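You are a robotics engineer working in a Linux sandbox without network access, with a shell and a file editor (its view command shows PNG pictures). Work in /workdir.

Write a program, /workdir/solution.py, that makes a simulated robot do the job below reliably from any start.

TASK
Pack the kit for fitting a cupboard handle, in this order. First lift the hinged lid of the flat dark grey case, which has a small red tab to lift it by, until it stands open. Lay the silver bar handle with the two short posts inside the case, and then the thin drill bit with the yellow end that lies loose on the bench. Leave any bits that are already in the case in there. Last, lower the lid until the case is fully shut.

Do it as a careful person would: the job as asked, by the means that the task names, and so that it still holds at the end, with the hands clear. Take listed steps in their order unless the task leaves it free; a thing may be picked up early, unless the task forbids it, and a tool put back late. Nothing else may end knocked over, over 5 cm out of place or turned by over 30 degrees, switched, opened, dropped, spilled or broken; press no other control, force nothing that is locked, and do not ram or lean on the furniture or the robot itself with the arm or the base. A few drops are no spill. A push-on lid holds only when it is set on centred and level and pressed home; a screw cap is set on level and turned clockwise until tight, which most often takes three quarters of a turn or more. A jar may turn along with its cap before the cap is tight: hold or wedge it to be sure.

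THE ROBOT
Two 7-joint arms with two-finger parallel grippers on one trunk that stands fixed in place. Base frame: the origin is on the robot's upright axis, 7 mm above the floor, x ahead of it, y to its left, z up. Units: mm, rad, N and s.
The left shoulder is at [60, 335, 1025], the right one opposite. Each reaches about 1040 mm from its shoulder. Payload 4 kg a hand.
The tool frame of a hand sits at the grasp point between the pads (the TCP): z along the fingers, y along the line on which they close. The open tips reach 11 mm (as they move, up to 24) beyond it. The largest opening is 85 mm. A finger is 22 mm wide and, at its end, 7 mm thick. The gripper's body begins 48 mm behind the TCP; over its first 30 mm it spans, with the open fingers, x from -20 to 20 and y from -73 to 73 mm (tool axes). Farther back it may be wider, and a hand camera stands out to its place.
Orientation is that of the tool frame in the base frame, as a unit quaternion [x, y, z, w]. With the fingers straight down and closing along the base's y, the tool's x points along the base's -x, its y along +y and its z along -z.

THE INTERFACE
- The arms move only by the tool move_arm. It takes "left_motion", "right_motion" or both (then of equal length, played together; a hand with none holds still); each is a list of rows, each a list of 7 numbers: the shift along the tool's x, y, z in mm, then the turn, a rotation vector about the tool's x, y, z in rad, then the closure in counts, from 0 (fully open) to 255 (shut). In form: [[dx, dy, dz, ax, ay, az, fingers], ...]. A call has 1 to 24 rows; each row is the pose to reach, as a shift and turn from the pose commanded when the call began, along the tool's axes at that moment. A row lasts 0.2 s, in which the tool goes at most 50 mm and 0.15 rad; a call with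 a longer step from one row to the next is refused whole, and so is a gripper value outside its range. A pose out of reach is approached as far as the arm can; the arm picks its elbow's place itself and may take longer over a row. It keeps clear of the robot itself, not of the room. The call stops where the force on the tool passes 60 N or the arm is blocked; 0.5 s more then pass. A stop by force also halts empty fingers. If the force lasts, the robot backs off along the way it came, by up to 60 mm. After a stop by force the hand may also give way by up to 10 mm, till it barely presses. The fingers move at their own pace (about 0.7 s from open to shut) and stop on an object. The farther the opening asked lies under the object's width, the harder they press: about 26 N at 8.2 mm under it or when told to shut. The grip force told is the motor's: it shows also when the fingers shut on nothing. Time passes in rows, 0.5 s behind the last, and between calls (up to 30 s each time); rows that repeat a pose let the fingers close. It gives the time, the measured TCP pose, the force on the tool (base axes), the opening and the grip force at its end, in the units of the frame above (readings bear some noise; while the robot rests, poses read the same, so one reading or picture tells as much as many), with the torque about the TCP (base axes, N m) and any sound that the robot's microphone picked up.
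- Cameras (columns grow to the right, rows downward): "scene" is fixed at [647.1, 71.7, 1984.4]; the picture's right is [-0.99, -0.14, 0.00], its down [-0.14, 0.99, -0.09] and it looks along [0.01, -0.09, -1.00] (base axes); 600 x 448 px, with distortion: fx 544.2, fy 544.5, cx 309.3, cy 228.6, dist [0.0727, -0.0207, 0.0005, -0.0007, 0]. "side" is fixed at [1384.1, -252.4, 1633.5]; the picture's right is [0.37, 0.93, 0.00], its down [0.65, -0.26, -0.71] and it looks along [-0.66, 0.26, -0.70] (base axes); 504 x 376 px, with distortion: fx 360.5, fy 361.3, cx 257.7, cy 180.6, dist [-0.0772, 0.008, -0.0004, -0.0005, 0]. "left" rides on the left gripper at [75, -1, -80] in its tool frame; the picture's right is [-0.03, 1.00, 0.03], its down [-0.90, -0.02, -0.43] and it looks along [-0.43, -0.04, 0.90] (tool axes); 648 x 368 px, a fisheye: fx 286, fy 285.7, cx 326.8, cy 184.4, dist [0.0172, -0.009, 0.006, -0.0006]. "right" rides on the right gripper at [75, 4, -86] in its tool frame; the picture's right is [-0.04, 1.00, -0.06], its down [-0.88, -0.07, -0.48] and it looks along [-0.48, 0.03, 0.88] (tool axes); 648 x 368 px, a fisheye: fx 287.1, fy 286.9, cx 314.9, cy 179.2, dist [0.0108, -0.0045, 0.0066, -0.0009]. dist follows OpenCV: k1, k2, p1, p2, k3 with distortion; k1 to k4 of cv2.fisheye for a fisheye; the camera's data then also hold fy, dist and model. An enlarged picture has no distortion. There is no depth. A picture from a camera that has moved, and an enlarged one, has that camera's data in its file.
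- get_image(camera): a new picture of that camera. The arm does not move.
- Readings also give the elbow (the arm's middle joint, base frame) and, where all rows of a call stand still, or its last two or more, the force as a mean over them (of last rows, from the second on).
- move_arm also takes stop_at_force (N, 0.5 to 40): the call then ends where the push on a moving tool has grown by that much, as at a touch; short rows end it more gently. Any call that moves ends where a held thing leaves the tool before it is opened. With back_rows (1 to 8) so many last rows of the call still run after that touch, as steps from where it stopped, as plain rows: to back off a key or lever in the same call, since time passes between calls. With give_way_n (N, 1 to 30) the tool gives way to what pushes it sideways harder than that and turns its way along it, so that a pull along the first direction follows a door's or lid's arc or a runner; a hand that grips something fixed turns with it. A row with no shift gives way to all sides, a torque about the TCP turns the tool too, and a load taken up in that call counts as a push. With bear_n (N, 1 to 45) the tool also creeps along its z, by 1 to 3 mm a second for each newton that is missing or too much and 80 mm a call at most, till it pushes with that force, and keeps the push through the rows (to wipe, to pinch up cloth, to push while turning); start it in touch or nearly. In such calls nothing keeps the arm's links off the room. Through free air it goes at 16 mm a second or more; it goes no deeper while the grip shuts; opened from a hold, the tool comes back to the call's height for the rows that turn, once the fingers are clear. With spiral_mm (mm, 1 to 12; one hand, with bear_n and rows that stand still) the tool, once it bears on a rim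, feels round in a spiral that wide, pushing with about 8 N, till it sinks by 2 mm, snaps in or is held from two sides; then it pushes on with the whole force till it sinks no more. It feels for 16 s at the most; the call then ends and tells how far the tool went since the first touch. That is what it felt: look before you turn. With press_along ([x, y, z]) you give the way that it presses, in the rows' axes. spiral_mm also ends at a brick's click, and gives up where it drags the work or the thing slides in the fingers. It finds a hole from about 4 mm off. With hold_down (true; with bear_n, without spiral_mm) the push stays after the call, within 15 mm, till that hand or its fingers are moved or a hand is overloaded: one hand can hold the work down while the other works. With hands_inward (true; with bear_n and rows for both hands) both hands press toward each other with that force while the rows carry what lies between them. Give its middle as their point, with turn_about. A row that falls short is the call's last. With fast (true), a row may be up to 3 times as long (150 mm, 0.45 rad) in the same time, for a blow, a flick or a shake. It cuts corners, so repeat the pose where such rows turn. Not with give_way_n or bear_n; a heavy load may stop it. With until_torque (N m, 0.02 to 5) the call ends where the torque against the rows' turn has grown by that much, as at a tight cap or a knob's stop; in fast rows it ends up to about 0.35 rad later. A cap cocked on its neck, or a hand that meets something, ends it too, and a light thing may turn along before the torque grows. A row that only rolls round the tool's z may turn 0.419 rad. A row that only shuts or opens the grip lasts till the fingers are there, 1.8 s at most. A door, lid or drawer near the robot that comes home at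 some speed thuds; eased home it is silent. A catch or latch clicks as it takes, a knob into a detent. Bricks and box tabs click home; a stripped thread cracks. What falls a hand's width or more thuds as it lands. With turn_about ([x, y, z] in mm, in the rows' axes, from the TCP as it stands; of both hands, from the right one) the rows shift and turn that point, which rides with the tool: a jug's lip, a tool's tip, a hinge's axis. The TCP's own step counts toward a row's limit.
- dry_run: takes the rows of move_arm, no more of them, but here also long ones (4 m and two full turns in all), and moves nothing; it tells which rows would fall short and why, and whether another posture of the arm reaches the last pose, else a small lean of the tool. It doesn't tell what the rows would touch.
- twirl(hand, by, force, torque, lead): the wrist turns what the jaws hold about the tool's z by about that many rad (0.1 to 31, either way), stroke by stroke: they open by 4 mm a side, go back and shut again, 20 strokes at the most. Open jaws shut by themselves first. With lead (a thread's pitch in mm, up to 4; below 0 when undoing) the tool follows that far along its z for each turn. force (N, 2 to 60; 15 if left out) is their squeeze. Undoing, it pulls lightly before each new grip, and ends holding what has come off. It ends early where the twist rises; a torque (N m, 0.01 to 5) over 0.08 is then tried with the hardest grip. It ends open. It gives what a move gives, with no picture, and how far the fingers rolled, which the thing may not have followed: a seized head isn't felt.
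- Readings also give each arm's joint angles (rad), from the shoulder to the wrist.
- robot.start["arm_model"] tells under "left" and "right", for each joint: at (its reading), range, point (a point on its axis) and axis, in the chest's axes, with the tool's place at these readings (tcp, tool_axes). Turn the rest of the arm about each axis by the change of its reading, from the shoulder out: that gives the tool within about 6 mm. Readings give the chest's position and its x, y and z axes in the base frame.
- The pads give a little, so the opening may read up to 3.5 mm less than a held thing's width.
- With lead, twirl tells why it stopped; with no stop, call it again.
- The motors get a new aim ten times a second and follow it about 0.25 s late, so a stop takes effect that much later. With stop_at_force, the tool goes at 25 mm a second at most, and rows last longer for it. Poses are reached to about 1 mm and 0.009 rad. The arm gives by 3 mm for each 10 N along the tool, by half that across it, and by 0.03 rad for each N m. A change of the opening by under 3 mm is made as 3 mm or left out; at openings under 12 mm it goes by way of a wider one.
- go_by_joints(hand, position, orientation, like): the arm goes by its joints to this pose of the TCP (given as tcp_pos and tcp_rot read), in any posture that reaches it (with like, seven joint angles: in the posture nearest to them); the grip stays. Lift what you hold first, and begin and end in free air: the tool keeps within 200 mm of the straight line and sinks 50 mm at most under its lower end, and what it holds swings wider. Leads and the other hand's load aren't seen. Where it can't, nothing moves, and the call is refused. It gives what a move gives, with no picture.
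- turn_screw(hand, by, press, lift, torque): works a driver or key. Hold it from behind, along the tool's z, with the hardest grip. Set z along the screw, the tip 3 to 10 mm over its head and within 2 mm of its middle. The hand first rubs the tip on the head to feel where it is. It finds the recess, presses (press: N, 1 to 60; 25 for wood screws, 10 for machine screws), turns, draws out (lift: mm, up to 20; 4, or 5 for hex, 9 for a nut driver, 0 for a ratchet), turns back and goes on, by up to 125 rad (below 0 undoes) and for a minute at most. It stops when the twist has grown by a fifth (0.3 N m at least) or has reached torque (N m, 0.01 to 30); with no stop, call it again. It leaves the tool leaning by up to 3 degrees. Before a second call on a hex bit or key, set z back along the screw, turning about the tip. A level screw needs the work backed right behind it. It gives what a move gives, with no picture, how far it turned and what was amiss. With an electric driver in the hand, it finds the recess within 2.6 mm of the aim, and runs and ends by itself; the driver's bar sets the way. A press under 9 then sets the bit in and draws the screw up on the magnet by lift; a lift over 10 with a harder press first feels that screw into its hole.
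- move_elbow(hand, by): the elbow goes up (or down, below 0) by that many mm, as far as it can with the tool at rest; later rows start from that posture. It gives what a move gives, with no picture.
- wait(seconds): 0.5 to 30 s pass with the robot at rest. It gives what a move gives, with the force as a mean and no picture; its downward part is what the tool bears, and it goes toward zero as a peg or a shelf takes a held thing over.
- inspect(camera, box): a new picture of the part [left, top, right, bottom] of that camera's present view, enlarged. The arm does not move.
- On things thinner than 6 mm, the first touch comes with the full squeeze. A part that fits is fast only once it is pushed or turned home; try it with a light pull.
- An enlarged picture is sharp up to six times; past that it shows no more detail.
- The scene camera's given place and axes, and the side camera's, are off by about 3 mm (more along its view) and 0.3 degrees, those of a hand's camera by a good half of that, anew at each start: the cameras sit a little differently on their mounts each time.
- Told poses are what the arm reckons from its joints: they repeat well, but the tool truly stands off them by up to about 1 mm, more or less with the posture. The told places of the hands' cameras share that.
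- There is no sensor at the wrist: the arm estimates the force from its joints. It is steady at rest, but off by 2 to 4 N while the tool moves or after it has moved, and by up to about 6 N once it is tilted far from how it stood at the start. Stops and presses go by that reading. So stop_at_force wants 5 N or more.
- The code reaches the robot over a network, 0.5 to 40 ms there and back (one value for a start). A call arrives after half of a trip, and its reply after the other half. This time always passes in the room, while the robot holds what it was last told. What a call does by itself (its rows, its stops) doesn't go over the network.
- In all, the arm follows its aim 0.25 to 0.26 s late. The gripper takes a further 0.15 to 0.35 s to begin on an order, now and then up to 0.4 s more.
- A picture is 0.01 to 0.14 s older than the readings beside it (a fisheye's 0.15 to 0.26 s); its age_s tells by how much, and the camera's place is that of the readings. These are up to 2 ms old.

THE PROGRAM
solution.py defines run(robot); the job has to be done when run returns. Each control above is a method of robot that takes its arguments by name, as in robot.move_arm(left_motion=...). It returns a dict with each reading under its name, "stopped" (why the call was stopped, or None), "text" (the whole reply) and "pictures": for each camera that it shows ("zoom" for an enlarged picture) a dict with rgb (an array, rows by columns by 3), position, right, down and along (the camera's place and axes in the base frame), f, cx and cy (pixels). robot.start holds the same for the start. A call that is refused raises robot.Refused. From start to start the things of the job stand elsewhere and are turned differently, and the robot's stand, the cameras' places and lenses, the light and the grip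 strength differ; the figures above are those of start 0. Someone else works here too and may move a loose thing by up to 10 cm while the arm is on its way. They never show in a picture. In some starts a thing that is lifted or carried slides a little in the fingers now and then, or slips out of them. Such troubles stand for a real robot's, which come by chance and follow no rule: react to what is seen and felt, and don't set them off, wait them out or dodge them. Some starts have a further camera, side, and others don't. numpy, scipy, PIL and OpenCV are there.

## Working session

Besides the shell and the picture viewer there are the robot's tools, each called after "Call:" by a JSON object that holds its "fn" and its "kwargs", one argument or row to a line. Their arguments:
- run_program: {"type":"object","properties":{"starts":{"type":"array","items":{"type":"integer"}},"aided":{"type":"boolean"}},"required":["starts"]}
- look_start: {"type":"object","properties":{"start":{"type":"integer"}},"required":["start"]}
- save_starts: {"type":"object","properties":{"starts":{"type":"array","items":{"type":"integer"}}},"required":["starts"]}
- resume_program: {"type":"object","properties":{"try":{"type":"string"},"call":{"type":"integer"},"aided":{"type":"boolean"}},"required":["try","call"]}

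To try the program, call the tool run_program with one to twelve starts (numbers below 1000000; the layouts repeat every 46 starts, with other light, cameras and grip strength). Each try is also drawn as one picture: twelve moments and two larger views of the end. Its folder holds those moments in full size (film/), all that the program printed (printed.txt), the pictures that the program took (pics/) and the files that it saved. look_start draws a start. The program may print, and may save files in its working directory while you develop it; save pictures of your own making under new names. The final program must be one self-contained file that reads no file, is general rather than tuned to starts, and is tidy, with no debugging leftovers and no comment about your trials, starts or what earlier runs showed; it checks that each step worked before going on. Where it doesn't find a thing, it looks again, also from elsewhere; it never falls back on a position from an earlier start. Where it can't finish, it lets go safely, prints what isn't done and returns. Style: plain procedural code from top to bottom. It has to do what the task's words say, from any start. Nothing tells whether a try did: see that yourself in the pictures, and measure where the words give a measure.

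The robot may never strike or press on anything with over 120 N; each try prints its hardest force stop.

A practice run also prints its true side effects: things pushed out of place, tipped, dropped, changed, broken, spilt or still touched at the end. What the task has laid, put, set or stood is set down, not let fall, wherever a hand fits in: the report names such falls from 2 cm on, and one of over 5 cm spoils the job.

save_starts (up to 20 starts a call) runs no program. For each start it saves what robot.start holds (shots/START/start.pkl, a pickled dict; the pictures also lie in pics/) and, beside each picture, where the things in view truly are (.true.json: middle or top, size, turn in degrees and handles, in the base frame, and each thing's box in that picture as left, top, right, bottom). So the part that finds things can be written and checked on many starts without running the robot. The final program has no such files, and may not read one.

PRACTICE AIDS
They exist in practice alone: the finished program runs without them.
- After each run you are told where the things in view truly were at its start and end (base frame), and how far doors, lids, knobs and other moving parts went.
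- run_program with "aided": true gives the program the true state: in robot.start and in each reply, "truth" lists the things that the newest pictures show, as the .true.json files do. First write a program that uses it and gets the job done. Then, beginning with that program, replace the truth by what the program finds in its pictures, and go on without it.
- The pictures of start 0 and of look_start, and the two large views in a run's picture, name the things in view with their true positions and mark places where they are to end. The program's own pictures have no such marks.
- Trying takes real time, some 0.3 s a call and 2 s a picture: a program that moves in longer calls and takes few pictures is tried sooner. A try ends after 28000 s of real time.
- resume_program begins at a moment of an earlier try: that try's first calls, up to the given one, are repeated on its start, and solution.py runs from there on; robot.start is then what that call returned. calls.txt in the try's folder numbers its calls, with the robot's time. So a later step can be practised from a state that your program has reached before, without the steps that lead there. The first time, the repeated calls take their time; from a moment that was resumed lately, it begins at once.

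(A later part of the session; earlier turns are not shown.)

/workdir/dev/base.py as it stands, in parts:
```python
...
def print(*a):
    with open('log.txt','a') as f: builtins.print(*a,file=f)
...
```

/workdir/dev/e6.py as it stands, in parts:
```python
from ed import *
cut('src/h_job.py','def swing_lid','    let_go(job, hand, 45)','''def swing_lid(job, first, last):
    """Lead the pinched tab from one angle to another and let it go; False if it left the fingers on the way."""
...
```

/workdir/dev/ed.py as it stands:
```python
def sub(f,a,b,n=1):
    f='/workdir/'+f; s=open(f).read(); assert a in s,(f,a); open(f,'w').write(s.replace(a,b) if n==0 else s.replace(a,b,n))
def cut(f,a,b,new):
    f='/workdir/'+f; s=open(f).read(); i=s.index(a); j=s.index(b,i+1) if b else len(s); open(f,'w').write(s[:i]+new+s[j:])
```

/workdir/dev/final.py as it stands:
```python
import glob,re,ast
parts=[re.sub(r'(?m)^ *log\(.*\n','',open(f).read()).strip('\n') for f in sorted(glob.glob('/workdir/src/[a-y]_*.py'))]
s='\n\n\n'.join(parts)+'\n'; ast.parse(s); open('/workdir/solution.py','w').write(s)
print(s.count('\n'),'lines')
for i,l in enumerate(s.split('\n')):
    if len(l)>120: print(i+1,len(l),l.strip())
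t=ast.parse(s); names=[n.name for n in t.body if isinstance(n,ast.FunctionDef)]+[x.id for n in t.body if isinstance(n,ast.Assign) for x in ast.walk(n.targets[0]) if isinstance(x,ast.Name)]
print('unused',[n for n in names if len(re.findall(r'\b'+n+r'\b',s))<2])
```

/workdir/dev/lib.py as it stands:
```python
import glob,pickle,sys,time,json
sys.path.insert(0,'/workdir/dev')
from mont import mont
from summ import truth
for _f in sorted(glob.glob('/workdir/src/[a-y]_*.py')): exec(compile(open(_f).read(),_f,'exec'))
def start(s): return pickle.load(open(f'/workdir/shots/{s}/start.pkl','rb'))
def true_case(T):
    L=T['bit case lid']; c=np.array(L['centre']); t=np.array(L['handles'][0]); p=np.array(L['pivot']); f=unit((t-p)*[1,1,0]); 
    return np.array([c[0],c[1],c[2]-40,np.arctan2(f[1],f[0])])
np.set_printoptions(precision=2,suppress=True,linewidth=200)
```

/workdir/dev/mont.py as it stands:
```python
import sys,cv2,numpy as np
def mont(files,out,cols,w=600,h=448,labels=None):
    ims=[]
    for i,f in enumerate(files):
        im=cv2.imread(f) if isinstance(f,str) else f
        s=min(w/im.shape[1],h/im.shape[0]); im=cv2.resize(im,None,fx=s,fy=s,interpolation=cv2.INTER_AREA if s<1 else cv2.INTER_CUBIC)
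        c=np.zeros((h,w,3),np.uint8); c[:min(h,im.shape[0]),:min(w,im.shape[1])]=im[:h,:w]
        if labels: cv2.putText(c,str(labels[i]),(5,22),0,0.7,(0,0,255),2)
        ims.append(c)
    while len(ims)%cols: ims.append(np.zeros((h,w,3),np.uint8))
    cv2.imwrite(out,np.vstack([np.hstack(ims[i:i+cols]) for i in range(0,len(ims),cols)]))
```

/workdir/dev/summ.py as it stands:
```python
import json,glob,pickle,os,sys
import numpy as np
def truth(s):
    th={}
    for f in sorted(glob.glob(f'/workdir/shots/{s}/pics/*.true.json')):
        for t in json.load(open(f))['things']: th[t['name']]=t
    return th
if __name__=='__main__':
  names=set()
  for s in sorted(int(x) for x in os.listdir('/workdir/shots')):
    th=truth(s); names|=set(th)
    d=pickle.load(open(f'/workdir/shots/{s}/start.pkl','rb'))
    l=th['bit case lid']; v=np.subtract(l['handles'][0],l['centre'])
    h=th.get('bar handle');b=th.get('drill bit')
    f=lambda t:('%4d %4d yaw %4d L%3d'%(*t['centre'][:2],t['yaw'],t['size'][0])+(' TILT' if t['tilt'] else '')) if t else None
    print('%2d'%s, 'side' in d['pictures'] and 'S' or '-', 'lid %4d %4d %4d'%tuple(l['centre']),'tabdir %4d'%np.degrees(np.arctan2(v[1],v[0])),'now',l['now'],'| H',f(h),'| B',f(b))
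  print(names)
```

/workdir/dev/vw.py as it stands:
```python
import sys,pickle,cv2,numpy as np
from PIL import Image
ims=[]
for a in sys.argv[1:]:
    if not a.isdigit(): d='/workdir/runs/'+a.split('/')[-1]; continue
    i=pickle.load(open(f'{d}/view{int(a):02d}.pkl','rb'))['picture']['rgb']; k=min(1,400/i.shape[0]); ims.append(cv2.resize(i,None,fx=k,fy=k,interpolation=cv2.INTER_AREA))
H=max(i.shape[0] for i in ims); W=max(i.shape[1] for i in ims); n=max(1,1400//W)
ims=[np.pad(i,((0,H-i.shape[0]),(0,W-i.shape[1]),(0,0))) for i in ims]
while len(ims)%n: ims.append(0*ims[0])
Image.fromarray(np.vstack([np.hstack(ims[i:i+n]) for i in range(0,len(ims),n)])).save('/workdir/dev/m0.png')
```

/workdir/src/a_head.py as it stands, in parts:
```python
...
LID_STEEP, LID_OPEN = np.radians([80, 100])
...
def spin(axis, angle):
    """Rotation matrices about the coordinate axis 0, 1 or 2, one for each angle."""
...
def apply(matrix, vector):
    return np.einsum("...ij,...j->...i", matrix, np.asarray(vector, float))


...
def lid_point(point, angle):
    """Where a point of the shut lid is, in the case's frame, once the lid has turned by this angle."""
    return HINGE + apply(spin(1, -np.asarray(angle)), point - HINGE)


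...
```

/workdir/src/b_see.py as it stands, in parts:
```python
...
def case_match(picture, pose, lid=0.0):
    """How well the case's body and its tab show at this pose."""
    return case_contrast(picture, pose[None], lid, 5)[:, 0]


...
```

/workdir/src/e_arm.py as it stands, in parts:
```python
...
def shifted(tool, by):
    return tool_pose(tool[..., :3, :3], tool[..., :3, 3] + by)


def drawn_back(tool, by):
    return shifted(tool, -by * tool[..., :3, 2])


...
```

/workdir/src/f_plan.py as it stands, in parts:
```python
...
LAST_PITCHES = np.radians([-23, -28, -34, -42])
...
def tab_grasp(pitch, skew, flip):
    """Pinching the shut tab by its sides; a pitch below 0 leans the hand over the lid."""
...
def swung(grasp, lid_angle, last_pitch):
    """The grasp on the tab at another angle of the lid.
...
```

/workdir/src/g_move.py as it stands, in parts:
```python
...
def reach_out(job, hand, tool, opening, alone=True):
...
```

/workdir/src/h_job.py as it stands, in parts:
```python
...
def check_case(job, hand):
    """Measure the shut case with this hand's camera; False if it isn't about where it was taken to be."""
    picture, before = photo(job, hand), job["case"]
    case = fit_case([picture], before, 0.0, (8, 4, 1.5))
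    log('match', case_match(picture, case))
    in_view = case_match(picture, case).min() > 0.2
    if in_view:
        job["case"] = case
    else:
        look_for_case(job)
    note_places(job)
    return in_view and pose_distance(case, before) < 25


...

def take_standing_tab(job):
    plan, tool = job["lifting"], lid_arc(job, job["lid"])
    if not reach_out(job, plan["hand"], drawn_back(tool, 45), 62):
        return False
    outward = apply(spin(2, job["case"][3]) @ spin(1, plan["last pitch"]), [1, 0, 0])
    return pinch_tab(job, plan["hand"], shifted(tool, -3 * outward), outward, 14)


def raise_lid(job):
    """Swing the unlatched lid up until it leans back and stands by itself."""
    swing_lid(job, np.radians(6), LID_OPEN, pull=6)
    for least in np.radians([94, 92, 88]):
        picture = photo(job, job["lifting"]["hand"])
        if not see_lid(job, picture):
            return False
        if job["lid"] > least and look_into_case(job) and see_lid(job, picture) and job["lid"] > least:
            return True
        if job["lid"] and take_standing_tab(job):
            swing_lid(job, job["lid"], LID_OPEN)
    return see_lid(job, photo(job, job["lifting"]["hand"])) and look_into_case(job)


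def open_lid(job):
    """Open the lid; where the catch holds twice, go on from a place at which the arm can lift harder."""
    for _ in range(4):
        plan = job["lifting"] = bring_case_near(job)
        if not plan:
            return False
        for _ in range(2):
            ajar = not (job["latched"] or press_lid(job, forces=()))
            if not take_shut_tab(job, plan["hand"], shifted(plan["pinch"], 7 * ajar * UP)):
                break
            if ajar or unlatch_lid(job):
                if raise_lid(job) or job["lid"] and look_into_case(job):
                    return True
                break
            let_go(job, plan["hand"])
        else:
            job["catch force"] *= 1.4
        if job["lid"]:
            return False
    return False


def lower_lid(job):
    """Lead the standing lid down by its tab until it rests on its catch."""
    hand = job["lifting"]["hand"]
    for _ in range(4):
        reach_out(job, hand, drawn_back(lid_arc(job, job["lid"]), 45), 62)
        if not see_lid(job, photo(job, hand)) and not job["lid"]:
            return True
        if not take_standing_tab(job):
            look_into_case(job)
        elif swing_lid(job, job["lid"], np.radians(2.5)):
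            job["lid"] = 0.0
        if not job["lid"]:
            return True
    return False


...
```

```bash
cd /workdir; grep -E "^(release_catch|look_into|take_standing|lid seen|match)" runs/054_start1052/log.txt | cut -c1-100 | tail -18; grep -A9 "^release_catch" runs/054_start1052/log.txt | cut -c1-200; cd dev; python3 vw.py 054_start1014 20 22
```

```text
take_standing_tab [] -> True case [361.3 626.1 851.7 -74.3] real 296
lid seen 100 0.9369471
match [1. 0.]
look_into_case [] -> True case [360.  626.5 851.7 -74. ] real 328
lid seen 100 0.9112216
match [0.9 0. ]
look_into_case [] -> True case [359.7 626.6 851.7 -74.1] real 399
match [0.9 0. ]
look_into_case [] -> True case [360.  626.6 851.7 -74.2] real 472
lid seen 99 0.92944443
take_standing_tab [] -> False case [360.  626.6 851.7 -74.2] real 511
match [0.9 0. ]
look_into_case [] -> True case [362.1 627.3 851.7 -74.7] real 532
lid seen 100 0.916611
take_standing_tab [] -> True case [362.1 627.3 851.7 -74.7] real 564
match [0.6 0.9]
match [0.4 0.9]
match [0.4 0.9]
release_catch ['left'] -> True case [365.6 617.1 851.7 -75. ] real 182
  48 move r n8 t98 [405.5 466.2 919.1] F [ 1.4 -4.2  2. ] w 0.0 30.0 q [ 0.9  1.2  0.1  0.8  1.2  0.8 -1.7]  
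  49 go_b r n0 t103 [ 209.5 -140.9 1166. ] F [ 0.  -1.5  0.4] w 0.0 29.7 q [ 0.8 -0.2  0.   1.7  0.   1.6 -0. ] {'dq': 0.06} 
  50 move l n1 t104 [388.9 530.4 926.5] F [-1.8 -2.2  1.8] w 50.0 19.4 q [ 1.   0.7 -0.1  1.6 -0.5  1.4  2.5]  
  51 move l n24 t110 [ 379.3  566.  1031.4] F [-0.8 -2.3  3.2] w 50.0 19.6 q [ 0.9  0.4  0.   1.5 -0.3  1.5  2.2]  
  52 move l n24 t115 [ 350.3  671.  1086.4] F [-0.7 -3.4  9.8] w 50.0 20.0 q [ 0.9  0.4  0.1  1.2 -0.2  1.6  2.3]  
  53 move l n7 t117 [ 339.5  708.7 1089.3] F [-0.8 -1.4 14.7] w 50.0 19.7 q [ 1.1  0.6  0.   1.  -0.3  1.9  2.4]  
  54 move l n1 t119 [ 339.2  709.6 1089.3] F [-1.  -1.7  1.5] w 68.8 0.1 q [ 1.1  0.6  0.   1.  -0.3  1.9  2.4]  
  55 move l n3 t120 [ 336.   724.9 1123.9] F [-1.5 -1.1  0.9] w 68.8 0.0 q [ 1.1  0.7  0.   0.8 -0.3  2.   2.4]  
  PIC 10 left T case None lid None H None None B None
```

View /workdir/dev/m0.png

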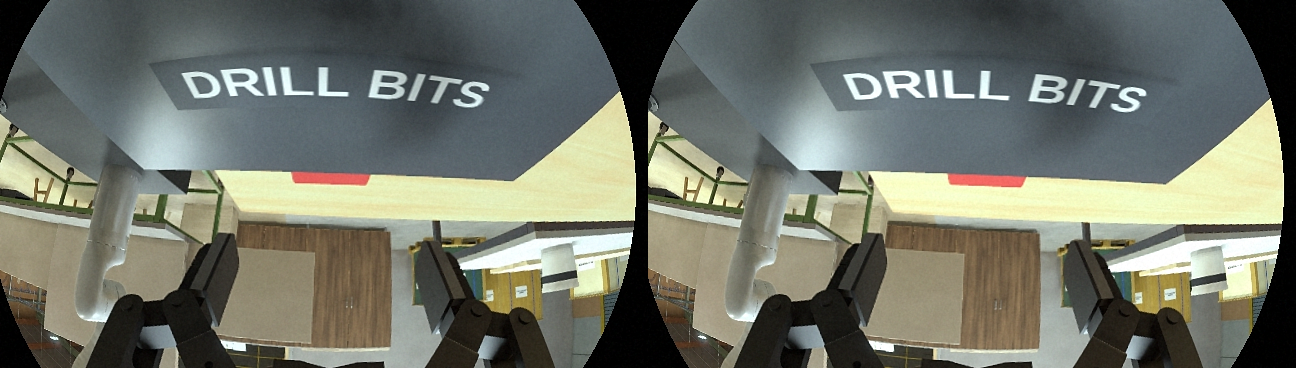

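```bash
cd /workdir; cat runs/0[2-5]*/log.txt | grep -A1 "^match" | grep -B1 -E "^check_case|PIC.*scene|go_b" | grep "^match" | grep -v " 0\. \]" | sort | uniq -c | sort -k3,4 | head -14 | tr -s ' ' | tr '\n' ';'; echo; grep -B4 "take_standing_tab \[\] -> True" runs/054_start1052/log.txt | cut -c1-125; grep -E "^  (112|113|114) " runs/054_start1052/log.txt | cut -c1-125; grep "^lift" runs/054_start1052/log.txt | cut -c1-60 | tail -5
```

```text
 2 match [0.2 0.7]; 13 match [0.2 0.8]; 4 match [0.2 0.9]; 3 match [0.3 0.7]; 62 match [0.3 0.8]; 30 match [0.3 0.9]; 1 match [0.3 1. ]; 3 match [0.4 0.7]; 26 match [0.4 0.8]; 84 match [0.4 0.9]; 6 match [0.4 1. ]; 1 match [0.5 0.7]; 13 match [0.5 0.8]; 75 match [0.5 0.9];
  63 move l n1 t148 [ 337.9  710.6 1119.2] F [-1.5 -0.5  0.9] w 62.4 0.0 q [ 1.1  0.5  0.   0.9 -0.2  1.9  2.3]  
  64 move l n1 t149 [ 340.9  694.5 1106.9] F [-0.1 -1.4  1.1] w 62.4 0.2 q [ 1.1  0.5  0.   1.  -0.2  1.8  2.3]  
  65 move l n15 t152 [ 341.4  701.4 1076.1] F [-0.5 -1.9  0.7] w 62.4 0.1 q [ 1.1  0.5  0.   1.1 -0.2  1.7  2.3] {'stop_at_fo
  66 move l n1 t154 [ 341.5  701.5 1076.3] F [-0.9 -1.8  0.6] w 49.6 37.2 q [ 1.1  0.5  0.   1.1 -0.2  1.7  2.3]  
take_standing_tab [] -> True case [361.3 626.1 851.7 -74.3] real 296
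--
  127 go_b l n0 t307 [ 332.7  733.8 1117.6] F [-2.  -0.1  0.9] w 62.0 0.1 q [ 1.1  0.7 -0.   0.7 -0.3  2.   2.4] {'dq': 0.02}
  128 move l n1 t308 [ 337.3  717.7 1106.1] F [-0.1 -1.3  0.7] w 62.0 0.0 q [ 1.1  0.6 -0.   0.9 -0.3  2.   2.3]  
  129 move l n15 t311 [ 336.5  720.9 1074.7] F [-1.2 -1.2  0.7] w 62.0 0.0 q [ 1.1  0.6 -0.   1.  -0.3  1.9  2.4] {'stop_at_f
  130 move l n1 t313 [ 337.2  720.6 1075.3] F [-0.3 -0.1  3.3] w 49.6 37.8 q [ 1.1  0.6 -0.   1.  -0.3  1.8  2.4]  
take_standing_tab [] -> True case [362.1 627.3 851.7 -74.7] real 564
  112 go_b l n0 t268 [ 330.8  729.  1118.5] F [-0.3 -1.5  0.3] w 62.0 0.0 q [ 1.2  0.6 -0.   0.8 -0.2  2.   2.3] {'dq': 0.05}
  113 move l n1 t269 [ 334.7  714.  1106. ] F [-0.3 -1.1  0.9] w 62.0 0.1 q [ 1.1  0.6 -0.1  0.9 -0.2  1.9  2.3]  
  114 move l n15 t272 [ 335.5  715.3 1075.3] F [-1.6 -0.4  0.6] w 62.0 0.0 q [ 1.1  0.6 -0.1  1.  -0.2  1.8  2.4] {'stop_at_f
lift -3.0 push 17.2 [1.2 0.7 5.7] [ 1.3  3.7 -0.8] [ -0.2 -1
lift -1.3 push 17.1 [1.1 0.9 6.6] [ 1.1  3.7 -0.7] [  2.  -1
lift -1.2 push 20.2 [0.9 0.9 8.8] [ 0.9  3.9 -0.7] [  2.6 -2
lift -0.9 push 19.8 [ 0.3  1.4 10.8] [ 0.4  4.4 -0.7] [  3.9
lift -0.6 push 18.3 [-0.2  1.3 13.5] [-0.2  4.5 -0.8] [  4.9
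```

```bash
cd /workdir; python3 - <<'E'
exec(open('/workdir/dev/lib.py').read())
np.set_printoptions(precision=0)
j=pickle.load(open('runs/054_start1052/state_raise.pkl','rb'))['job']; p=j['lifting']; print(p['pinch'][:3].round(2).tolist(), np.degrees(p['last pitch']))
corners=np.array([[80,0,36],[100,0,36],[100,0,44],[80,0,44],[60,0,36.]])
for pitch in (-15,-25,-35,-45):
  for lp in LAST_PITCHES[[0,3]]:
    g=swung(tab_grasp(*np.radians([[pitch],[0],[0]]))[0],LID_OPEN,lp); g=shifted(g,-3*apply(spin(1,lp),[1,0,0]))
    c=(lid_point(corners,LID_OPEN)-g[:3,3])@g[:3,:3]; print(pitch,round(np.degrees(lp)),c[:,[0,2]].round().astype(int).tolist())
import collections
print(collections.Counter(round(np.degrees(pickle.load(open(f,'rb'))['job']['lifting'].get('last pitch',0))) for f in glob.glob('runs/0[3-5]*/state_raise.pkl')))
E
grep -c "take_standing_tab \[\] -> False" runs/0[2-5]*/log.txt | grep -v ":0"; cat runs/0[2-5]*/log.txt | grep -c "take_standing_tab \[\] -> True"
```

```text
[[0.71, 0.0, 0.71, 90.46], [0.0, -1.0, 0.0, 0.0], [0.71, 0.0, -0.71, 51.92]] -23.0
-15 -23 [[7, 21], [2, 2], [10, 0], [15, 20], [11, 41]]
-15 -42 [[9, 21], [-2, 4], [5, -1], [16, 16], [20, 38]]
-25 -23 [[9, 19], [4, 0], [12, -2], [16, 18], [13, 39]]
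-25 -42 [[11, 18], [0, 1], [7, -3], [18, 14], [21, 35]]
-35 -23 [[10, 17], [6, -2], [14, -4], [18, 16], [15, 37]]
-35 -42 [[13, 16], [2, 0], [9, -5], [19, 12], [23, 33]]
-45 -23 [[12, 16], [8, -4], [16, -6], [20, 14], [17, 35]]
-45 -42 [[14, 15], [4, -2], [11, -6], [21, 11], [25, 32]]
Counter({-34: 29, -28: 4, -23: 2, -42: 2})
runs/023_start24/log.txt:1
runs/024_start18/log.txt:2
runs/024_start5/log.txt:3
runs/025_start23/log.txt:1
runs/044_start29/log.txt:4
runs/045_start35/log.txt:8
runs/054_start1052/log.txt:1
89
```

```bash
cd /workdir/dev; python3 - <<'E'
from ed import *
H='src/h_job.py'
sub(H,'''def take_standing_tab(job):
''','''def take_standing_tab(job, overreach):
    """Take the tab of the standing lid, with the fingers aimed this far (mm) past where they would meet its edge."""
''')
sub(H,'shifted(tool, -3 * outward), outward, 14)','shifted(tool, -overreach * outward), outward, 14)')
sub(H,'''    for least in np.radians([94, 92, 88]):
''','''    for least, overreach in zip(np.radians([94, 92, 88]), (4, 6, 8)):
''')
sub(H,'if job["lid"] and take_standing_tab(job):','if job["lid"] and take_standing_tab(job, overreach):')
sub(H,'''    for _ in range(4):
        reach_out(job, hand, drawn_back(lid_arc''','''    for overreach in (4, 6, 8, 2):
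        reach_out(job, hand, drawn_back(lid_arc''')
sub(H,'if not take_standing_tab(job):','if not take_standing_tab(job, overreach):')
sub(H,'in_view = case_match(picture, case).min() > 0.2','in_view = (case_match(picture, case) > [0.1, 0.4]).all()')
E
cd ..; python3 dev/final.py; dev/build.sh dev/tail.py
```

```text
1644 lines
unused []
1732 solution.py
```

Call:
{"fn": "run_program", "kwargs": {
  "starts": [1022,1023,1024,1025,1026,1027,1028,1029,1030,1031,1032,1033]
}}

```text
start 1022: the program ran to its end; ended at 310 s after 140 calls; force stops 0; side effects: none; picture: runs/055_start1022/film.png
truly, at the start (base frame, mm): bit case lid middle [716.0, 255.0, 887.0], turned to -0.0 degrees (shut 0.0, open 100.0); bar handle middle [697.0, -77.0, 853.0], turned -141.0 degrees; bit case top [718.0, 255.0, 851.0], turned -106.0 degrees; drill bit middle [561.0, -93.0, 855.0], turned -143.0 degrees
truly, at the end (base frame, mm): bit case lid middle [720.0, 253.0, 887.0], turned to -0.0 degrees (shut 0.0, open 100.0); bar handle middle [686.0, 269.0, 857.0], turned -106.0 degrees; bit case top [721.0, 253.0, 851.0], turned -106.0 degrees; drill bit middle [713.0, 202.0, 859.0], turned 74.0 degrees
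truly, parts that move: bit case lid turns from 0 (shut) to 100 (open) degrees: -0 at the start, -0 to 100 on the way, -0 at the end
The handle and the bit are in the case, and the lid is shut.

start 1023: the program ran to its end; ended at 339 s after 153 calls; force stops 0; side effects: none; picture: runs/055_start1023/film.png
truly, at the start (base frame, mm): bit case lid middle [900.0, 217.0, 890.0], turned to -0.0 degrees (shut 0.0, open 100.0); bar handle middle [877.0, -73.0, 856.0], turned -46.0 degrees; bit case top [901.0, 217.0, 854.0], turned -87.0 degrees; drill bit middle [722.0, -110.0, 858.0], turned -99.0 degrees
truly, at the end (base frame, mm): bit case lid middle [898.0, 220.0, 890.0], turned to -0.0 degrees (shut 0.0, open 100.0); bar handle middle [859.0, 225.0, 860.0], turned -87.0 degrees; bit case top [899.0, 220.0, 854.0], turned -87.0 degrees; drill bit middle [903.0, 169.0, 862.0], turned 93.0 degrees
truly, parts that move: bit case lid turns from 0 (shut) to 100 (open) degrees: -0 at the start, -0 to 100 on the way, -0 at the end
The handle and the bit are in the case, and the lid is shut.

start 1024: the program ran to its end; ended at 468 s after 194 calls; force stops 0; side effects: none; picture: runs/055_start1024/film.png
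truly, at the start (base frame, mm): bit case lid middle [857.0, 186.0, 900.0], turned to -0.0 degrees (shut 0.0, open 100.0); bar handle middle [848.0, -168.0, 866.0], turned -106.0 degrees; bit case top [856.0, 187.0, 864.0], turned 70.0 degrees; drill bit middle [585.0, -50.0, 868.0], turned -5.0 degrees
truly, at the end (base frame, mm): bit case lid middle [857.0, 183.0, 900.0], turned to -0.0 degrees (shut 0.0, open 100.0); bar handle middle [889.0, 162.0, 870.0], turned -111.0 degrees; bit case top [856.0, 184.0, 864.0], turned 70.0 degrees; drill bit middle [870.0, 234.0, 872.0], turned -110.0 degrees
truly, parts that move: bit case lid turns from 0 (shut) to 100 (open) degrees: -0 at the start, -0 to 100 on the way, -0 at the end
The handle and the bit are in the case, and the lid is shut.

start 1025: the program ran to its end; ended at 320 s after 139 calls; force stops 0; side effects: none; picture: runs/055_start1025/film.png
truly, at the start (base frame, mm): bit case lid middle [856.0, -9.0, 892.0], turned to -0.0 degrees (shut 0.0, open 100.0); bar handle middle [653.0, -238.0, 858.0], turned 163.0 degrees; bit case top [857.0, -9.0, 856.0], turned -98.0 degrees; drill bit middle [559.0, -64.0, 860.0], turned -72.0 degrees
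truly, at the end (base frame, mm): bit case lid middle [854.0, -12.0, 892.0], turned to -0.0 degrees (shut 0.0, open 100.0); bar handle middle [820.0, -5.0, 865.0], turned -98.0 degrees; bit case top [856.0, -12.0, 856.0], turned -98.0 degrees; drill bit middle [856.0, -62.0, 864.0], turned 82.0 degrees; screw box middle [12.0, 595.0, 1239.0], turned -3.0 degrees
truly, parts that move: bit case lid turns from 0 (shut) to 100 (open) degrees: -0 at the start, -0 to 100 on the way, -0 at the end
The handle and the bit are in the case, and the lid is shut.

start 1026: the program ran to its end; ended at 420 s after 181 calls; force stops 0; side effects: none; picture: runs/055_start1026/film.png
truly, at the start (base frame, mm): bit case lid middle [875.0, 324.0, 890.0], turned to -0.0 degrees (shut 0.0, open 100.0); bar handle middle [910.0, -60.0, 856.0], turned 146.0 degrees; bit case top [875.0, 325.0, 854.0], turned -9.0 degrees; drill bit middle [656.0, 90.0, 858.0], turned -165.0 degrees
truly, at the end (base frame, mm): bit case lid middle [883.0, 322.0, 890.0], turned to -0.0 degrees (shut 0.0, open 100.0); bar handle middle [870.0, 290.0, 864.0], turned -9.0 degrees; bit case top [883.0, 324.0, 854.0], turned -9.0 degrees; drill bit middle [929.0, 318.0, 867.0], turned 157.0 degrees
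truly, parts that move: bit case lid turns from 0 (shut) to 100 (open) degrees: -0 at the start, -0 to 100 on the way, -0 at the end
The handle and the bit are in the case, and the lid is shut.

start 1027: the program ran to its end; ended at 405 s after 183 calls; force stops 0; side effects: none; picture: runs/055_start1027/film.png
truly, at the start (base frame, mm): bit case lid middle [718.0, 166.0, 880.0], turned to -0.0 degrees (shut 0.0, open 100.0); bar handle middle [763.0, -154.0, 846.0], turned 168.0 degrees; bit case top [718.0, 168.0, 844.0], turned -21.0 degrees; drill bit middle [562.0, -180.0, 848.0], turned 137.0 degrees; screw box middle [81.0, 657.0, 1228.0], turned -2.0 degrees; spray can middle [-28.0, 617.0, 1290.0], turned 1.0 degrees; sealant cartridge middle [67.0, 610.0, 898.0], turned 1.0 degrees; sealant cartridge middle [-48.0, 608.0, 898.0], turned -1.0 degrees
truly, at the end (base frame, mm): bit case lid middle [717.0, 168.0, 880.0], turned to -0.0 degrees (shut 0.0, open 100.0); bar handle middle [701.0, 137.0, 854.0], turned -20.0 degrees; bit case top [718.0, 170.0, 844.0], turned -21.0 degrees; drill bit middle [770.0, 159.0, 852.0], turned 160.0 degrees; screw box middle [81.0, 657.0, 1228.0], turned -2.0 degrees; spray can middle [-28.0, 617.0, 1290.0], turned 1.0 degrees; sealant cartridge middle [67.0, 610.0, 898.0], turned 1.0 degrees; sealant cartridge middle [-48.0, 608.0, 898.0], turned -1.0 degrees; oak stain tin middle [-161.0, 629.0, 1240.0], turned -2.0 degrees
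truly, parts that move: bit case lid turns from 0 (shut) to 100 (open) degrees: -0 at the start, -0 to 100 on the way, -0 at the end
The handle and the bit are in the case, and the lid is shut.

start 1028: the program ran to its end; ended at 326 s after 143 calls; force stops 0; side effects: none; picture: runs/055_start1028/film.png
truly, at the start (base frame, mm): bit case lid middle [770.0, 127.0, 895.0], turned to -0.0 degrees (shut 0.0, open 100.0); bar handle middle [499.0, -175.0, 861.0], turned -42.0 degrees; bit case top [770.0, 128.0, 859.0], turned -23.0 degrees; drill bit middle [505.0, -33.0, 863.0], turned -12.0 degrees
truly, at the end (base frame, mm): bit case lid middle [769.0, 127.0, 895.0], turned to -0.0 degrees (shut 0.0, open 100.0); bar handle middle [744.0, 99.0, 869.0], turned -23.0 degrees; bit case top [770.0, 129.0, 859.0], turned -23.0 degrees; drill bit middle [825.0, 107.0, 867.0], turned 157.0 degrees; screw box middle [13.0, 635.0, 1242.0], turned -2.0 degrees
truly, parts that move: bit case lid turns from 0 (shut) to 100 (open) degrees: -0 at the start, -0 to 100 on the way, -0 at the end
The handle and the bit are in the case, and the lid is shut.

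start 1029: the program ran to its end; ended at 300 s after 134 calls; force stops 0; side effects: none; picture: runs/055_start1029/film.png
truly, at the start (base frame, mm): bit case lid middle [619.0, 82.0, 881.0], turned to -0.0 degrees (shut 0.0, open 100.0); bar handle middle [700.0, -238.0, 847.0], turned 36.0 degrees; bit case top [620.0, 84.0, 845.0], turned -14.0 degrees; drill bit middle [526.0, -178.0, 849.0], turned 82.0 degrees; bit case middle [620.0, 84.0, 859.0], turned -14.0 degrees
truly, at the end (base frame, mm): bit case lid middle [617.0, 82.0, 881.0], turned to -0.0 degrees (shut 0.0, open 100.0); bar handle middle [598.0, 46.0, 851.0], turned -13.0 degrees; bit case top [617.0, 83.0, 845.0], turned -14.0 degrees; drill bit middle [667.0, 76.0, 853.0], turned 166.0 degrees
truly, parts that move: bit case lid turns from 0 (shut) to 100 (open) degrees: -0 at the start, -0 to 98.2 on the way, -0 at the end
The handle and the bit are in the case, and the lid is shut.

start 1030: the program ran to its end; ended at 309 s after 138 calls; force stops 0; side effects: none; picture: runs/055_start1030/film.png
truly, at the start (base frame, mm): bit case lid middle [734.0, 269.0, 896.0], turned to -0.0 degrees (shut 0.0, open 100.0); bar handle middle [817.0, -82.0, 862.0], turned -26.0 degrees; bit case top [733.0, 270.0, 860.0], turned 24.0 degrees; drill bit middle [667.0, -46.0, 864.0], turned -82.0 degrees
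truly, at the end (base frame, mm): bit case lid middle [733.0, 270.0, 896.0], turned to -0.0 degrees (shut 0.0, open 100.0); bar handle middle [741.0, 236.0, 866.0], turned 24.0 degrees; bit case top [732.0, 271.0, 860.0], turned 24.0 degrees; drill bit middle [770.0, 292.0, 868.0], turned -156.0 degrees
truly, parts that move: bit case lid turns from 0 (shut) to 100 (open) degrees: -0 at the start, -0 to 97.6 on the way, -0 at the end
The handle and the bit are in the case, and the lid is shut.

start 1031: the program ran to its end; ended at 301 s after 139 calls; force stops 0; side effects: none; picture: runs/055_start1031/film.png
truly, at the start (base frame, mm): bit case lid middle [780.0, 217.0, 891.0], turned to -0.0 degrees (shut 0.0, open 100.0); bar handle middle [743.0, -132.0, 858.0], turned 44.0 degrees; bit case top [781.0, 218.0, 856.0], turned -79.0 degrees; drill bit middle [516.0, -89.0, 860.0], turned -95.0 degrees
truly, at the end (base frame, mm): bit case lid middle [781.0, 218.0, 891.0], turned to -0.0 degrees (shut 0.0, open 100.0); bar handle middle [744.0, 224.0, 866.0], turned -79.0 degrees; bit case top [783.0, 218.0, 856.0], turned -79.0 degrees; drill bit middle [796.0, 168.0, 864.0], turned 100.0 degrees
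truly, parts that move: bit case lid turns from 0 (shut) to 100 (open) degrees: -0 at the start, -0 to 100 on the way, -0 at the end
The handle and the bit are in the case, and the lid is shut.

start 1032: the program ran to its end; ended at 318 s after 140 calls; force stops 0; side effects: none; picture: runs/055_start1032/film.png
truly, at the start (base frame, mm): bit case lid middle [600.0, 361.0, 891.0], turned to -0.0 degrees (shut 0.0, open 100.0); bar handle middle [625.0, -137.0, 857.0], turned 17.0 degrees; bit case top [599.0, 361.0, 855.0], turned 100.0 degrees; drill bit middle [540.0, 64.0, 859.0], turned 89.0 degrees; bit case middle [599.0, 361.0, 869.0], turned 100.0 degrees
truly, at the end (base frame, mm): bit case lid middle [601.0, 361.0, 891.0], turned to -0.0 degrees (shut 0.0, open 100.0); bar handle middle [638.0, 356.0, 865.0], turned 100.0 degrees; bit case top [600.0, 361.0, 855.0], turned 99.0 degrees; drill bit middle [586.0, 409.0, 863.0], turned -81.0 degrees; drill bit middle [547.0, 363.0, 862.0], turned 99.0 degrees; drill bit middle [585.0, 349.0, 862.0], turned 99.0 degrees; bit case middle [600.0, 361.0, 869.0], turned 99.0 degrees; sealant cartridge middle [-3.0, 565.0, 908.0], turned -44.0 degrees; drill bit middle [616.0, 375.0, 862.0], turned 100.0 degrees
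truly, parts that move: bit case lid turns from 0 (shut) to 100 (open) degrees: -0 at the start, -0 to 100 on the way, -0 at the end
The handle and the bit are in the case, and the lid is shut.

start 1033: the program ran to its end; ended at 306 s after 141 calls; force stops 0; side effects: none; picture: runs/055_start1033/film.png
truly, at the start (base frame, mm): bit case lid middle [657.0, 136.0, 885.0], turned to -0.0 degrees (shut 0.0, open 100.0); bar handle middle [713.0, -125.0, 852.0], turned -144.0 degrees; bit case top [656.0, 135.0, 849.0], turned 100.0 degrees; drill bit middle [501.0, -113.0, 853.0], turned -124.0 degrees
truly, at the end (base frame, mm): bit case lid middle [657.0, 137.0, 885.0], turned to -0.0 degrees (shut 0.0, open 100.0); bar handle middle [695.0, 137.0, 859.0], turned 99.0 degrees; bit case top [656.0, 136.0, 849.0], turned 99.0 degrees; drill bit middle [643.0, 188.0, 857.0], turned -82.0 degrees; screw box middle [115.0, 668.0, 1233.0], turned -9.0 degrees
truly, parts that move: bit case lid turns from 0 (shut) to 100 (open) degrees: -0 at the start, -0 to 100 on the way, -0 at the end
The handle and the bit are in the case, and the lid is shut.
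```

```bash
cd /workdir; cat > dev/s2.sh <<'E'
cd /workdir; python3 dev/sm.py runs/$1_* | sed -E 's/The handle and the bit.*/OK/; s/lid([0-9]*)\/None\((0\.[89]|1\.0)\)/L\1/g; s/\|(OPE|BAC) slideT//g; s/\|(HAN|BIT) scene/|/g; s/ fl-?[01]\.?[0-9]*//g' | cut -c1-300
E
chmod +x dev/s2.sh; dev/s2.sh 055
```

```text
1022:  relT10 L99 L98 | s0.97 laid11 sh3000 | s1.0 laid1 sh980 |SHU L99 pr6.2  OK
1023:  relT2 L99 L100 | notran s0.65 drawT s1.0 laid1 sh2836 | s0.82 laid2 sh748 |SHU L100 pr3.8  OK
1024:  relT4 L98 L100 | notran s0.69 drawT s0.92 SLIP@82 laid48 !carry scene fallen0.88/0.83 sh64 scene s0.88 s0.91 SLIP@100 laid48 !carry scene fallen0.87/0.86 drawT scene fallen0.61/0.45 sh48 scene s1.03 s0.84 laid1 sh2988 | s1.03 laid4 sh1368 |SHU L100  OK
1025:  relT7 L98 L99 | s0.76 laid11 sh3580 | s0.99 laid1 sh1432 |SHU L99 pr5.5  OK
1026: |OPE nowork drawT slideT relT8 L100 L98 | notran s0.94 drawT s0.94 laid-2 !carry scene fallen0.92/0.88 sh0 scene s1.07 s0.93 laid5 sh3048 | s1.02 laid8 sh1264 |SHU L98 pr4.2  drawT OK
1027:  relT9 L98 L98 | s0.78 SLIP@73 laid42 !carry scene fallen0.18/0.38 sh0 scene s1.04 s0.83 SLIP@93 laid49 !carry scene fallen0.55/0.87 drawF sh112 scene s0.91 s0.92 laid5 sh3712 | s0.71 laid2 sh976 |SHU L99 pr5.9  OK
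1028:  relT4 L99 L101 | s0.66 laid5 sh3452 | s0.79 laid1 sh676 |SHU L99 pr5.7  OK
1029:  relT2 L97 L98 | s0.88 laid2 sh2724 | s0.91 laid1 sh832 |SHU L97  OK
1030:  relT3 L98 L97 | s0.63 laid0 sh2740 | s0.88 laid0 sh1152 |SHU L96 pr3.8  OK
1031:  relT4 L99 L99 | s0.97 laid6 sh3796 | s0.97 laid1 sh932 |SHU L99 pr5.5  OK
1032:  relT2 L100 L99 | s1.05 laid9 sh3172 | s0.94 laid3 sh1180 |SHU L98 pr4.2  OK
1033:  relT6 L99 L99 | s0.98 laid6 sh3652 | s1.0 laid1 sh1608 |SHU L100 pr5.6  OK
```

```bash
cd /workdir; grep -B6 "^laid -" runs/055_start1026/log.txt | cut -c1-135; grep -A4 "^see handle \[(0.9[34]" runs/055_start1026/log.txt | tail -5 | cut -c1-135
```

```text
  PIC 15 left T case None lid None H None None B None
see handle [(0.94, array([782.2, 177.5, 850. , 149.2])), (0.24, array([815.7,  79.2, 850. , 263.8]))]
  86 move l n1 t201 [770.1 200.2 942.3] F [-0.9 -0.3 -0.6] w 36.5 0.1 q [-0.1  0.9  0.   0.9 -0.2  1.  -2.6]  
  87 move l n3 t202 [779.  178.7 915.5] F [-0.9 -1.3  0.9] w 36.5 0.0 q [-0.2  0.9  0.   0.9 -0.2  1.  -2.7]  
  88 move l n13 t205 [779.4 179.  878. ] F [0.3 0.7 0.9] w 36.5 0.0 q [-0.2  0.9  0.   1.  -0.2  0.9 -2.6] {'stop_at_force': 7} 
  89 move l n1 t206 [779.4 179.  878. ] F [0.2 0.7 0.9] w 0.0 17.8 q [-0.2  0.9  0.   1.  -0.2  0.9 -2.6]  
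laid -2.33023478461746 [0.2 0.7 0.9]
see handle [(0.93, array([831., 100., 850., 150.])), (0.14, array([874.1,   7.2, 850. , 270. ]))]
  102 move l n1 t249 [801.  128.8 937. ] F [-1.5 -1.6  0.2] w 35.5 0.0 q [-0.2  0.9  0.   1.  -0.3  0.8 -2.7]  
  103 move l n3 t250 [826.8 102.7 916.7] F [-0.6  0.5  0.3] w 35.5 0.0 q [-0.3  1.   0.1  0.9 -0.3  0.8 -2.7]  
  104 move l n14 t254 [826.9 101.9 876.7] F [-0.6 -1.6  1.6] w 35.5 0.0 q [-0.2  1.   0.   0.9 -0.3  0.7 -2.7] {'stop_at_force': 7} 
  105 move l n1 t255 [826.9 102.  876.8] F [-0.5 -1.4  1.4] w 11.2 23.6 q [-0.2  1.   0.   0.9 -0.3  0.7 -2.7]  
```

Call:
{"fn": "run_program", "kwargs": {
  "starts": [1034,1035,1036,1037,1038,1039,1040,1041,1042,1043,1044,1045]
}}

```text
start 1034: the program ran to its end; ended at 363 s after 157 calls; force stops 0; side effects: none; picture: runs/056_start1034/film.png
truly, at the start (base frame, mm): bit case lid middle [779.0, 170.0, 894.0], turned to -0.0 degrees (shut 0.0, open 100.0); bar handle middle [791.0, -134.0, 860.0], turned -15.0 degrees; bit case top [780.0, 170.0, 858.0], turned -84.0 degrees; drill bit middle [611.0, -174.0, 862.0], turned 106.0 degrees
truly, at the end (base frame, mm): bit case lid middle [779.0, 170.0, 894.0], turned to -0.0 degrees (shut 0.0, open 100.0); bar handle middle [748.0, 164.0, 868.0], turned -84.0 degrees; bit case top [780.0, 170.0, 858.0], turned -84.0 degrees; drill bit middle [791.0, 121.0, 866.0], turned 96.0 degrees
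truly, parts that move: bit case lid turns from 0 (shut) to 100 (open) degrees: -0 at the start, -0 to 100 on the way, -0 at the end
The handle and the bit are in the case, and the lid is shut.

start 1035: the program ran to its end; ended at 395 s after 171 calls; force stops 0; side effects: none; picture: runs/056_start1035/film.png
truly, at the start (base frame, mm): bit case lid middle [756.0, 226.0, 886.0], turned to -0.0 degrees (shut 0.0, open 100.0); bar handle middle [668.0, -83.0, 853.0], turned 152.0 degrees; bit case top [757.0, 225.0, 850.0], turned -112.0 degrees; drill bit middle [524.0, -95.0, 854.0], turned -136.0 degrees
truly, at the end (base frame, mm): bit case lid middle [759.0, 228.0, 886.0], turned to -0.0 degrees (shut 0.0, open 100.0); bar handle middle [726.0, 249.0, 860.0], turned -112.0 degrees; bit case top [760.0, 227.0, 850.0], turned -112.0 degrees; drill bit middle [740.0, 181.0, 858.0], turned 68.0 degrees
truly, parts that move: bit case lid turns from 0 (shut) to 100 (open) degrees: -0 at the start, -0 to 100 on the way, -0 at the end
The handle and the bit are in the case, and the lid is shut.

start 1036: the program ran to its end; ended at 378 s after 164 calls; force stops 0; side effects: none; picture: runs/056_start1036/film.png
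truly, at the start (base frame, mm): bit case lid middle [663.0, -699.0, 890.0], turned to -0.0 degrees (shut 0.0, open 100.0); bar handle middle [505.0, -930.0, 856.0], turned -36.0 degrees; bit case top [664.0, -699.0, 854.0], turned -110.0 degrees; drill bit middle [350.0, -758.0, 858.0], turned 178.0 degrees; sealant cartridge middle [466.0, 291.0, 907.0], turned -49.0 degrees
truly, at the end (base frame, mm): bit case lid middle [664.0, -702.0, 890.0], turned to -0.0 degrees (shut 0.0, open 100.0); bar handle middle [629.0, -687.0, 863.0], turned -110.0 degrees; bit case top [665.0, -702.0, 854.0], turned -110.0 degrees; drill bit middle [633.0, -740.0, 865.0], turned 85.0 degrees; sealant cartridge middle [466.0, 291.0, 907.0], turned -49.0 degrees; sealant cartridge middle [391.0, 378.0, 907.0], turned -52.0 degrees
truly, parts that move: bit case lid turns from 0 (shut) to 100 (open) degrees: -0 at the start, -0 to 100 on the way, -0 at the end
The handle and the bit are in the case, and the lid is shut.

start 1037: the program ran to its end; ended at 359 s after 170 calls; force stops 0; side effects: none; picture: runs/056_start1037/film.png
truly, at the start (base frame, mm): bit case lid middle [543.0, 354.0, 883.0], turned to -0.0 degrees (shut 0.0, open 100.0); bar handle middle [844.0, -75.0, 849.0], turned -109.0 degrees; bit case top [545.0, 354.0, 847.0], turned -88.0 degrees; drill bit middle [494.0, 167.0, 851.0], turned -179.0 degrees; bit case middle [545.0, 354.0, 861.0], turned -88.0 degrees
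truly, at the end (base frame, mm): bit case lid middle [543.0, 353.0, 883.0], turned to -0.0 degrees (shut 0.0, open 100.0); bar handle middle [504.0, 353.0, 853.0], turned -87.0 degrees; bit case top [544.0, 353.0, 847.0], turned -87.0 degrees; drill bit middle [548.0, 291.0, 855.0], turned 93.0 degrees; drill bit middle [528.0, 340.0, 854.0], turned -86.0 degrees; bit case middle [544.0, 353.0, 861.0], turned -87.0 degrees; drill bit middle [562.0, 362.0, 854.0], turned -87.0 degrees; drill bit middle [599.0, 344.0, 854.0], turned -87.0 degrees
truly, parts that move: bit case lid turns from 0 (shut) to 100 (open) degrees: -0 at the start, -0 to 100 on the way, -0 at the end
The handle and the bit are in the case, and the lid is shut.

start 1038: the program ran to its end; ended at 341 s after 152 calls; force stops 0; side effects: none; picture: runs/056_start1038/film.png
truly, at the start (base frame, mm): bit case lid middle [551.0, 269.0, 889.0], turned to -0.0 degrees (shut 0.0, open 100.0); bar handle middle [840.0, -131.0, 855.0], turned -66.0 degrees; bit case top [551.0, 267.0, 853.0], turned 180.0 degrees; drill bit middle [492.0, -135.0, 857.0], turned 124.0 degrees
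truly, at the end (base frame, mm): bit case lid middle [553.0, 268.0, 889.0], turned to -0.0 degrees (shut 0.0, open 100.0); bar handle middle [565.0, 300.0, 864.0], turned 180.0 degrees; bit case top [553.0, 266.0, 853.0], turned 179.0 degrees; drill bit middle [502.0, 263.0, 861.0], turned -1.0 degrees; bit case middle [553.0, 266.0, 867.0], turned 179.0 degrees; drill bit middle [542.0, 282.0, 860.0], turned 178.0 degrees; drill bit middle [542.0, 215.0, 861.0], turned 179.0 degrees; drill bit middle [562.0, 249.0, 861.0], turned 179.0 degrees
truly, parts that move: bit case lid turns from 0 (shut) to 100 (open) degrees: -0 at the start, -0 to 100 on the way, -0 at the end
The handle and the bit are in the case, and the lid is shut.

start 1039: the program ran to its end; ended at 394 s after 175 calls; force stops 0; side effects: none; picture: runs/056_start1039/film.png
truly, at the start (base frame, mm): bit case lid middle [870.0, 118.0, 889.0], turned to -0.0 degrees (shut 0.0, open 100.0); bar handle middle [692.0, -107.0, 855.0], turned 89.0 degrees; bit case top [868.0, 118.0, 853.0], turned 105.0 degrees; drill bit middle [541.0, -115.0, 857.0], turned 85.0 degrees
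truly, at the end (base frame, mm): bit case lid middle [876.0, 119.0, 889.0], turned to -0.0 degrees (shut 0.0, open 100.0); bar handle middle [913.0, 122.0, 863.0], turned 106.0 degrees; bit case top [874.0, 119.0, 853.0], turned 106.0 degrees; drill bit middle [857.0, 164.0, 861.0], turned -73.0 degrees; screw box middle [-34.0, 595.0, 1236.0], turned 1.0 degrees
truly, parts that move: bit case lid turns from 0 (shut) to 100 (open) degrees: -0 at the start, -0 to 100 on the way, -0 at the end
The handle and the bit are in the case, and the lid is shut.

start 1040: the program ran to its end; ended at 442 s after 188 calls; force stops 0; side effects: none; picture: runs/056_start1040/film.png
truly, at the start (base frame, mm): bit case lid middle [771.0, 306.0, 895.0], turned to -0.0 degrees (shut 0.0, open 100.0); bar handle middle [876.0, -103.0, 860.0], turned -46.0 degrees; bit case top [771.0, 305.0, 859.0], turned 168.0 degrees; drill bit middle [698.0, -17.0, 863.0], turned 81.0 degrees
truly, at the end (base frame, mm): bit case lid middle [772.0, 306.0, 895.0], turned to -0.0 degrees (shut 0.0, open 100.0); bar handle middle [789.0, 339.0, 864.0], turned 167.0 degrees; bit case top [772.0, 305.0, 859.0], turned 167.0 degrees; drill bit middle [721.0, 310.0, 867.0], turned -14.0 degrees
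truly, parts that move: bit case lid turns from 0 (shut) to 100 (open) degrees: -0 at the start, -0 to 100 on the way, -0 at the end
The handle and the bit are in the case, and the lid is shut.

start 1041: the program ran to its end; ended at 305 s after 137 calls; force stops 0; side effects: none; picture: runs/056_start1041/film.png
truly, at the start (base frame, mm): bit case lid middle [664.0, 275.0, 893.0], turned to -0.0 degrees (shut 0.0, open 100.0); bar handle middle [797.0, 23.0, 859.0], turned -16.0 degrees; bit case top [666.0, 275.0, 857.0], turned -69.0 degrees; drill bit middle [593.0, -16.0, 861.0], turned 135.0 degrees
truly, at the end (base frame, mm): bit case lid middle [668.0, 275.0, 893.0], turned to -0.0 degrees (shut 0.0, open 100.0); bar handle middle [627.0, 274.0, 863.0], turned -69.0 degrees; bit case top [669.0, 276.0, 857.0], turned -68.0 degrees; drill bit middle [689.0, 232.0, 865.0], turned 112.0 degrees
truly, parts that move: bit case lid turns from 0 (shut) to 100 (open) degrees: -0 at the start, -0 to 100 on the way, -0 at the end
The handle and the bit are in the case, and the lid is shut.

start 1042: the program ran to its end; ended at 316 s after 140 calls; force stops 0; side effects: none; picture: runs/056_start1042/film.png
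truly, at the start (base frame, mm): bit case lid middle [755.0, 169.0, 886.0], turned to -0.0 degrees (shut 0.0, open 100.0); bar handle middle [651.0, -319.0, 852.0], turned -105.0 degrees; bit case top [756.0, 169.0, 850.0], turned -113.0 degrees; drill bit middle [456.0, 53.0, 854.0], turned -29.0 degrees
truly, at the end (base frame, mm): bit case lid middle [755.0, 164.0, 886.0], turned to -0.0 degrees (shut 0.0, open 100.0); bar handle middle [722.0, 178.0, 860.0], turned -114.0 degrees; bit case top [756.0, 163.0, 850.0], turned -114.0 degrees; drill bit middle [736.0, 116.0, 858.0], turned 66.0 degrees
truly, parts that move: bit case lid turns from 0 (shut) to 100 (open) degrees: -0 at the start, -0 to 99.3 on the way, -0 at the end
The handle and the bit are in the case, and the lid is shut.

start 1043: the program ran to its end; ended at 371 s after 162 calls; force stops 0; side effects: none; picture: runs/056_start1043/film.png
truly, at the start (base frame, mm): bit case lid middle [847.0, 133.0, 883.0], turned to -0.0 degrees (shut 0.0, open 100.0); bar handle middle [715.0, -161.0, 849.0], turned -166.0 degrees; bit case top [845.0, 132.0, 847.0], turned 104.0 degrees; drill bit middle [518.0, -152.0, 851.0], turned 173.0 degrees
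truly, at the end (base frame, mm): bit case lid middle [847.0, 132.0, 883.0], turned to -0.0 degrees (shut 0.0, open 100.0); bar handle middle [885.0, 133.0, 856.0], turned 103.0 degrees; bit case top [846.0, 132.0, 847.0], turned 104.0 degrees; drill bit middle [830.0, 178.0, 855.0], turned -76.0 degrees; screw box middle [-11.0, 614.0, 1230.0], turned 1.0 degrees
truly, parts that move: bit case lid turns from 0 (shut) to 100 (open) degrees: -0 at the start, -0 to 99.5 on the way, -0 at the end
The handle and the bit are in the case, and the lid is shut.

start 1044: the program ran to its end; ended at 324 s after 142 calls; force stops 0; side effects: none; picture: runs/056_start1044/film.png
truly, at the start (base frame, mm): bit case lid middle [735.0, 94.0, 899.0], turned to -0.0 degrees (shut 0.0, open 100.0); bar handle middle [715.0, -172.0, 865.0], turned 88.0 degrees; bit case top [735.0, 95.0, 863.0], turned -11.0 degrees; drill bit middle [544.0, -98.0, 867.0], turned 138.0 degrees
truly, at the end (base frame, mm): bit case lid middle [734.0, 92.0, 899.0], turned to -0.0 degrees (shut 0.0, open 100.0); bar handle middle [715.0, 59.0, 873.0], turned -10.0 degrees; bit case top [735.0, 94.0, 863.0], turned -10.0 degrees; drill bit middle [788.0, 89.0, 871.0], turned 170.0 degrees; screw box middle [49.0, 616.0, 1246.0], turned -7.0 degrees
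truly, parts that move: bit case lid turns from 0 (shut) to 100 (open) degrees: -0 at the start, -0 to 100 on the way, -0 at the end
The handle and the bit are in the case, and the lid is shut.

start 1045: the program ran to its end; ended at 296 s after 140 calls; force stops 0; side effects: none; picture: runs/056_start1045/film.png
truly, at the start (base frame, mm): bit case lid middle [778.0, 185.0, 887.0], turned to -0.0 degrees (shut 0.0, open 100.0); bar handle middle [857.0, -104.0, 853.0], turned 5.0 degrees; bit case top [779.0, 186.0, 851.0], turned -76.0 degrees; drill bit middle [573.0, -152.0, 855.0], turned 145.0 degrees
truly, at the end (base frame, mm): bit case lid middle [776.0, 185.0, 887.0], turned to -0.0 degrees (shut 0.0, open 100.0); bar handle middle [739.0, 180.0, 857.0], turned -77.0 degrees; bit case top [777.0, 185.0, 851.0], turned -76.0 degrees; drill bit middle [795.0, 134.0, 859.0], turned 104.0 degrees; screw box middle [72.0, 666.0, 1235.0], turned -5.0 degrees
truly, parts that move: bit case lid turns from 0 (shut) to 100 (open) degrees: -0 at the start, -0 to 98 on the way, -0 at the end
The handle and the bit are in the case, and the lid is shut.
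```

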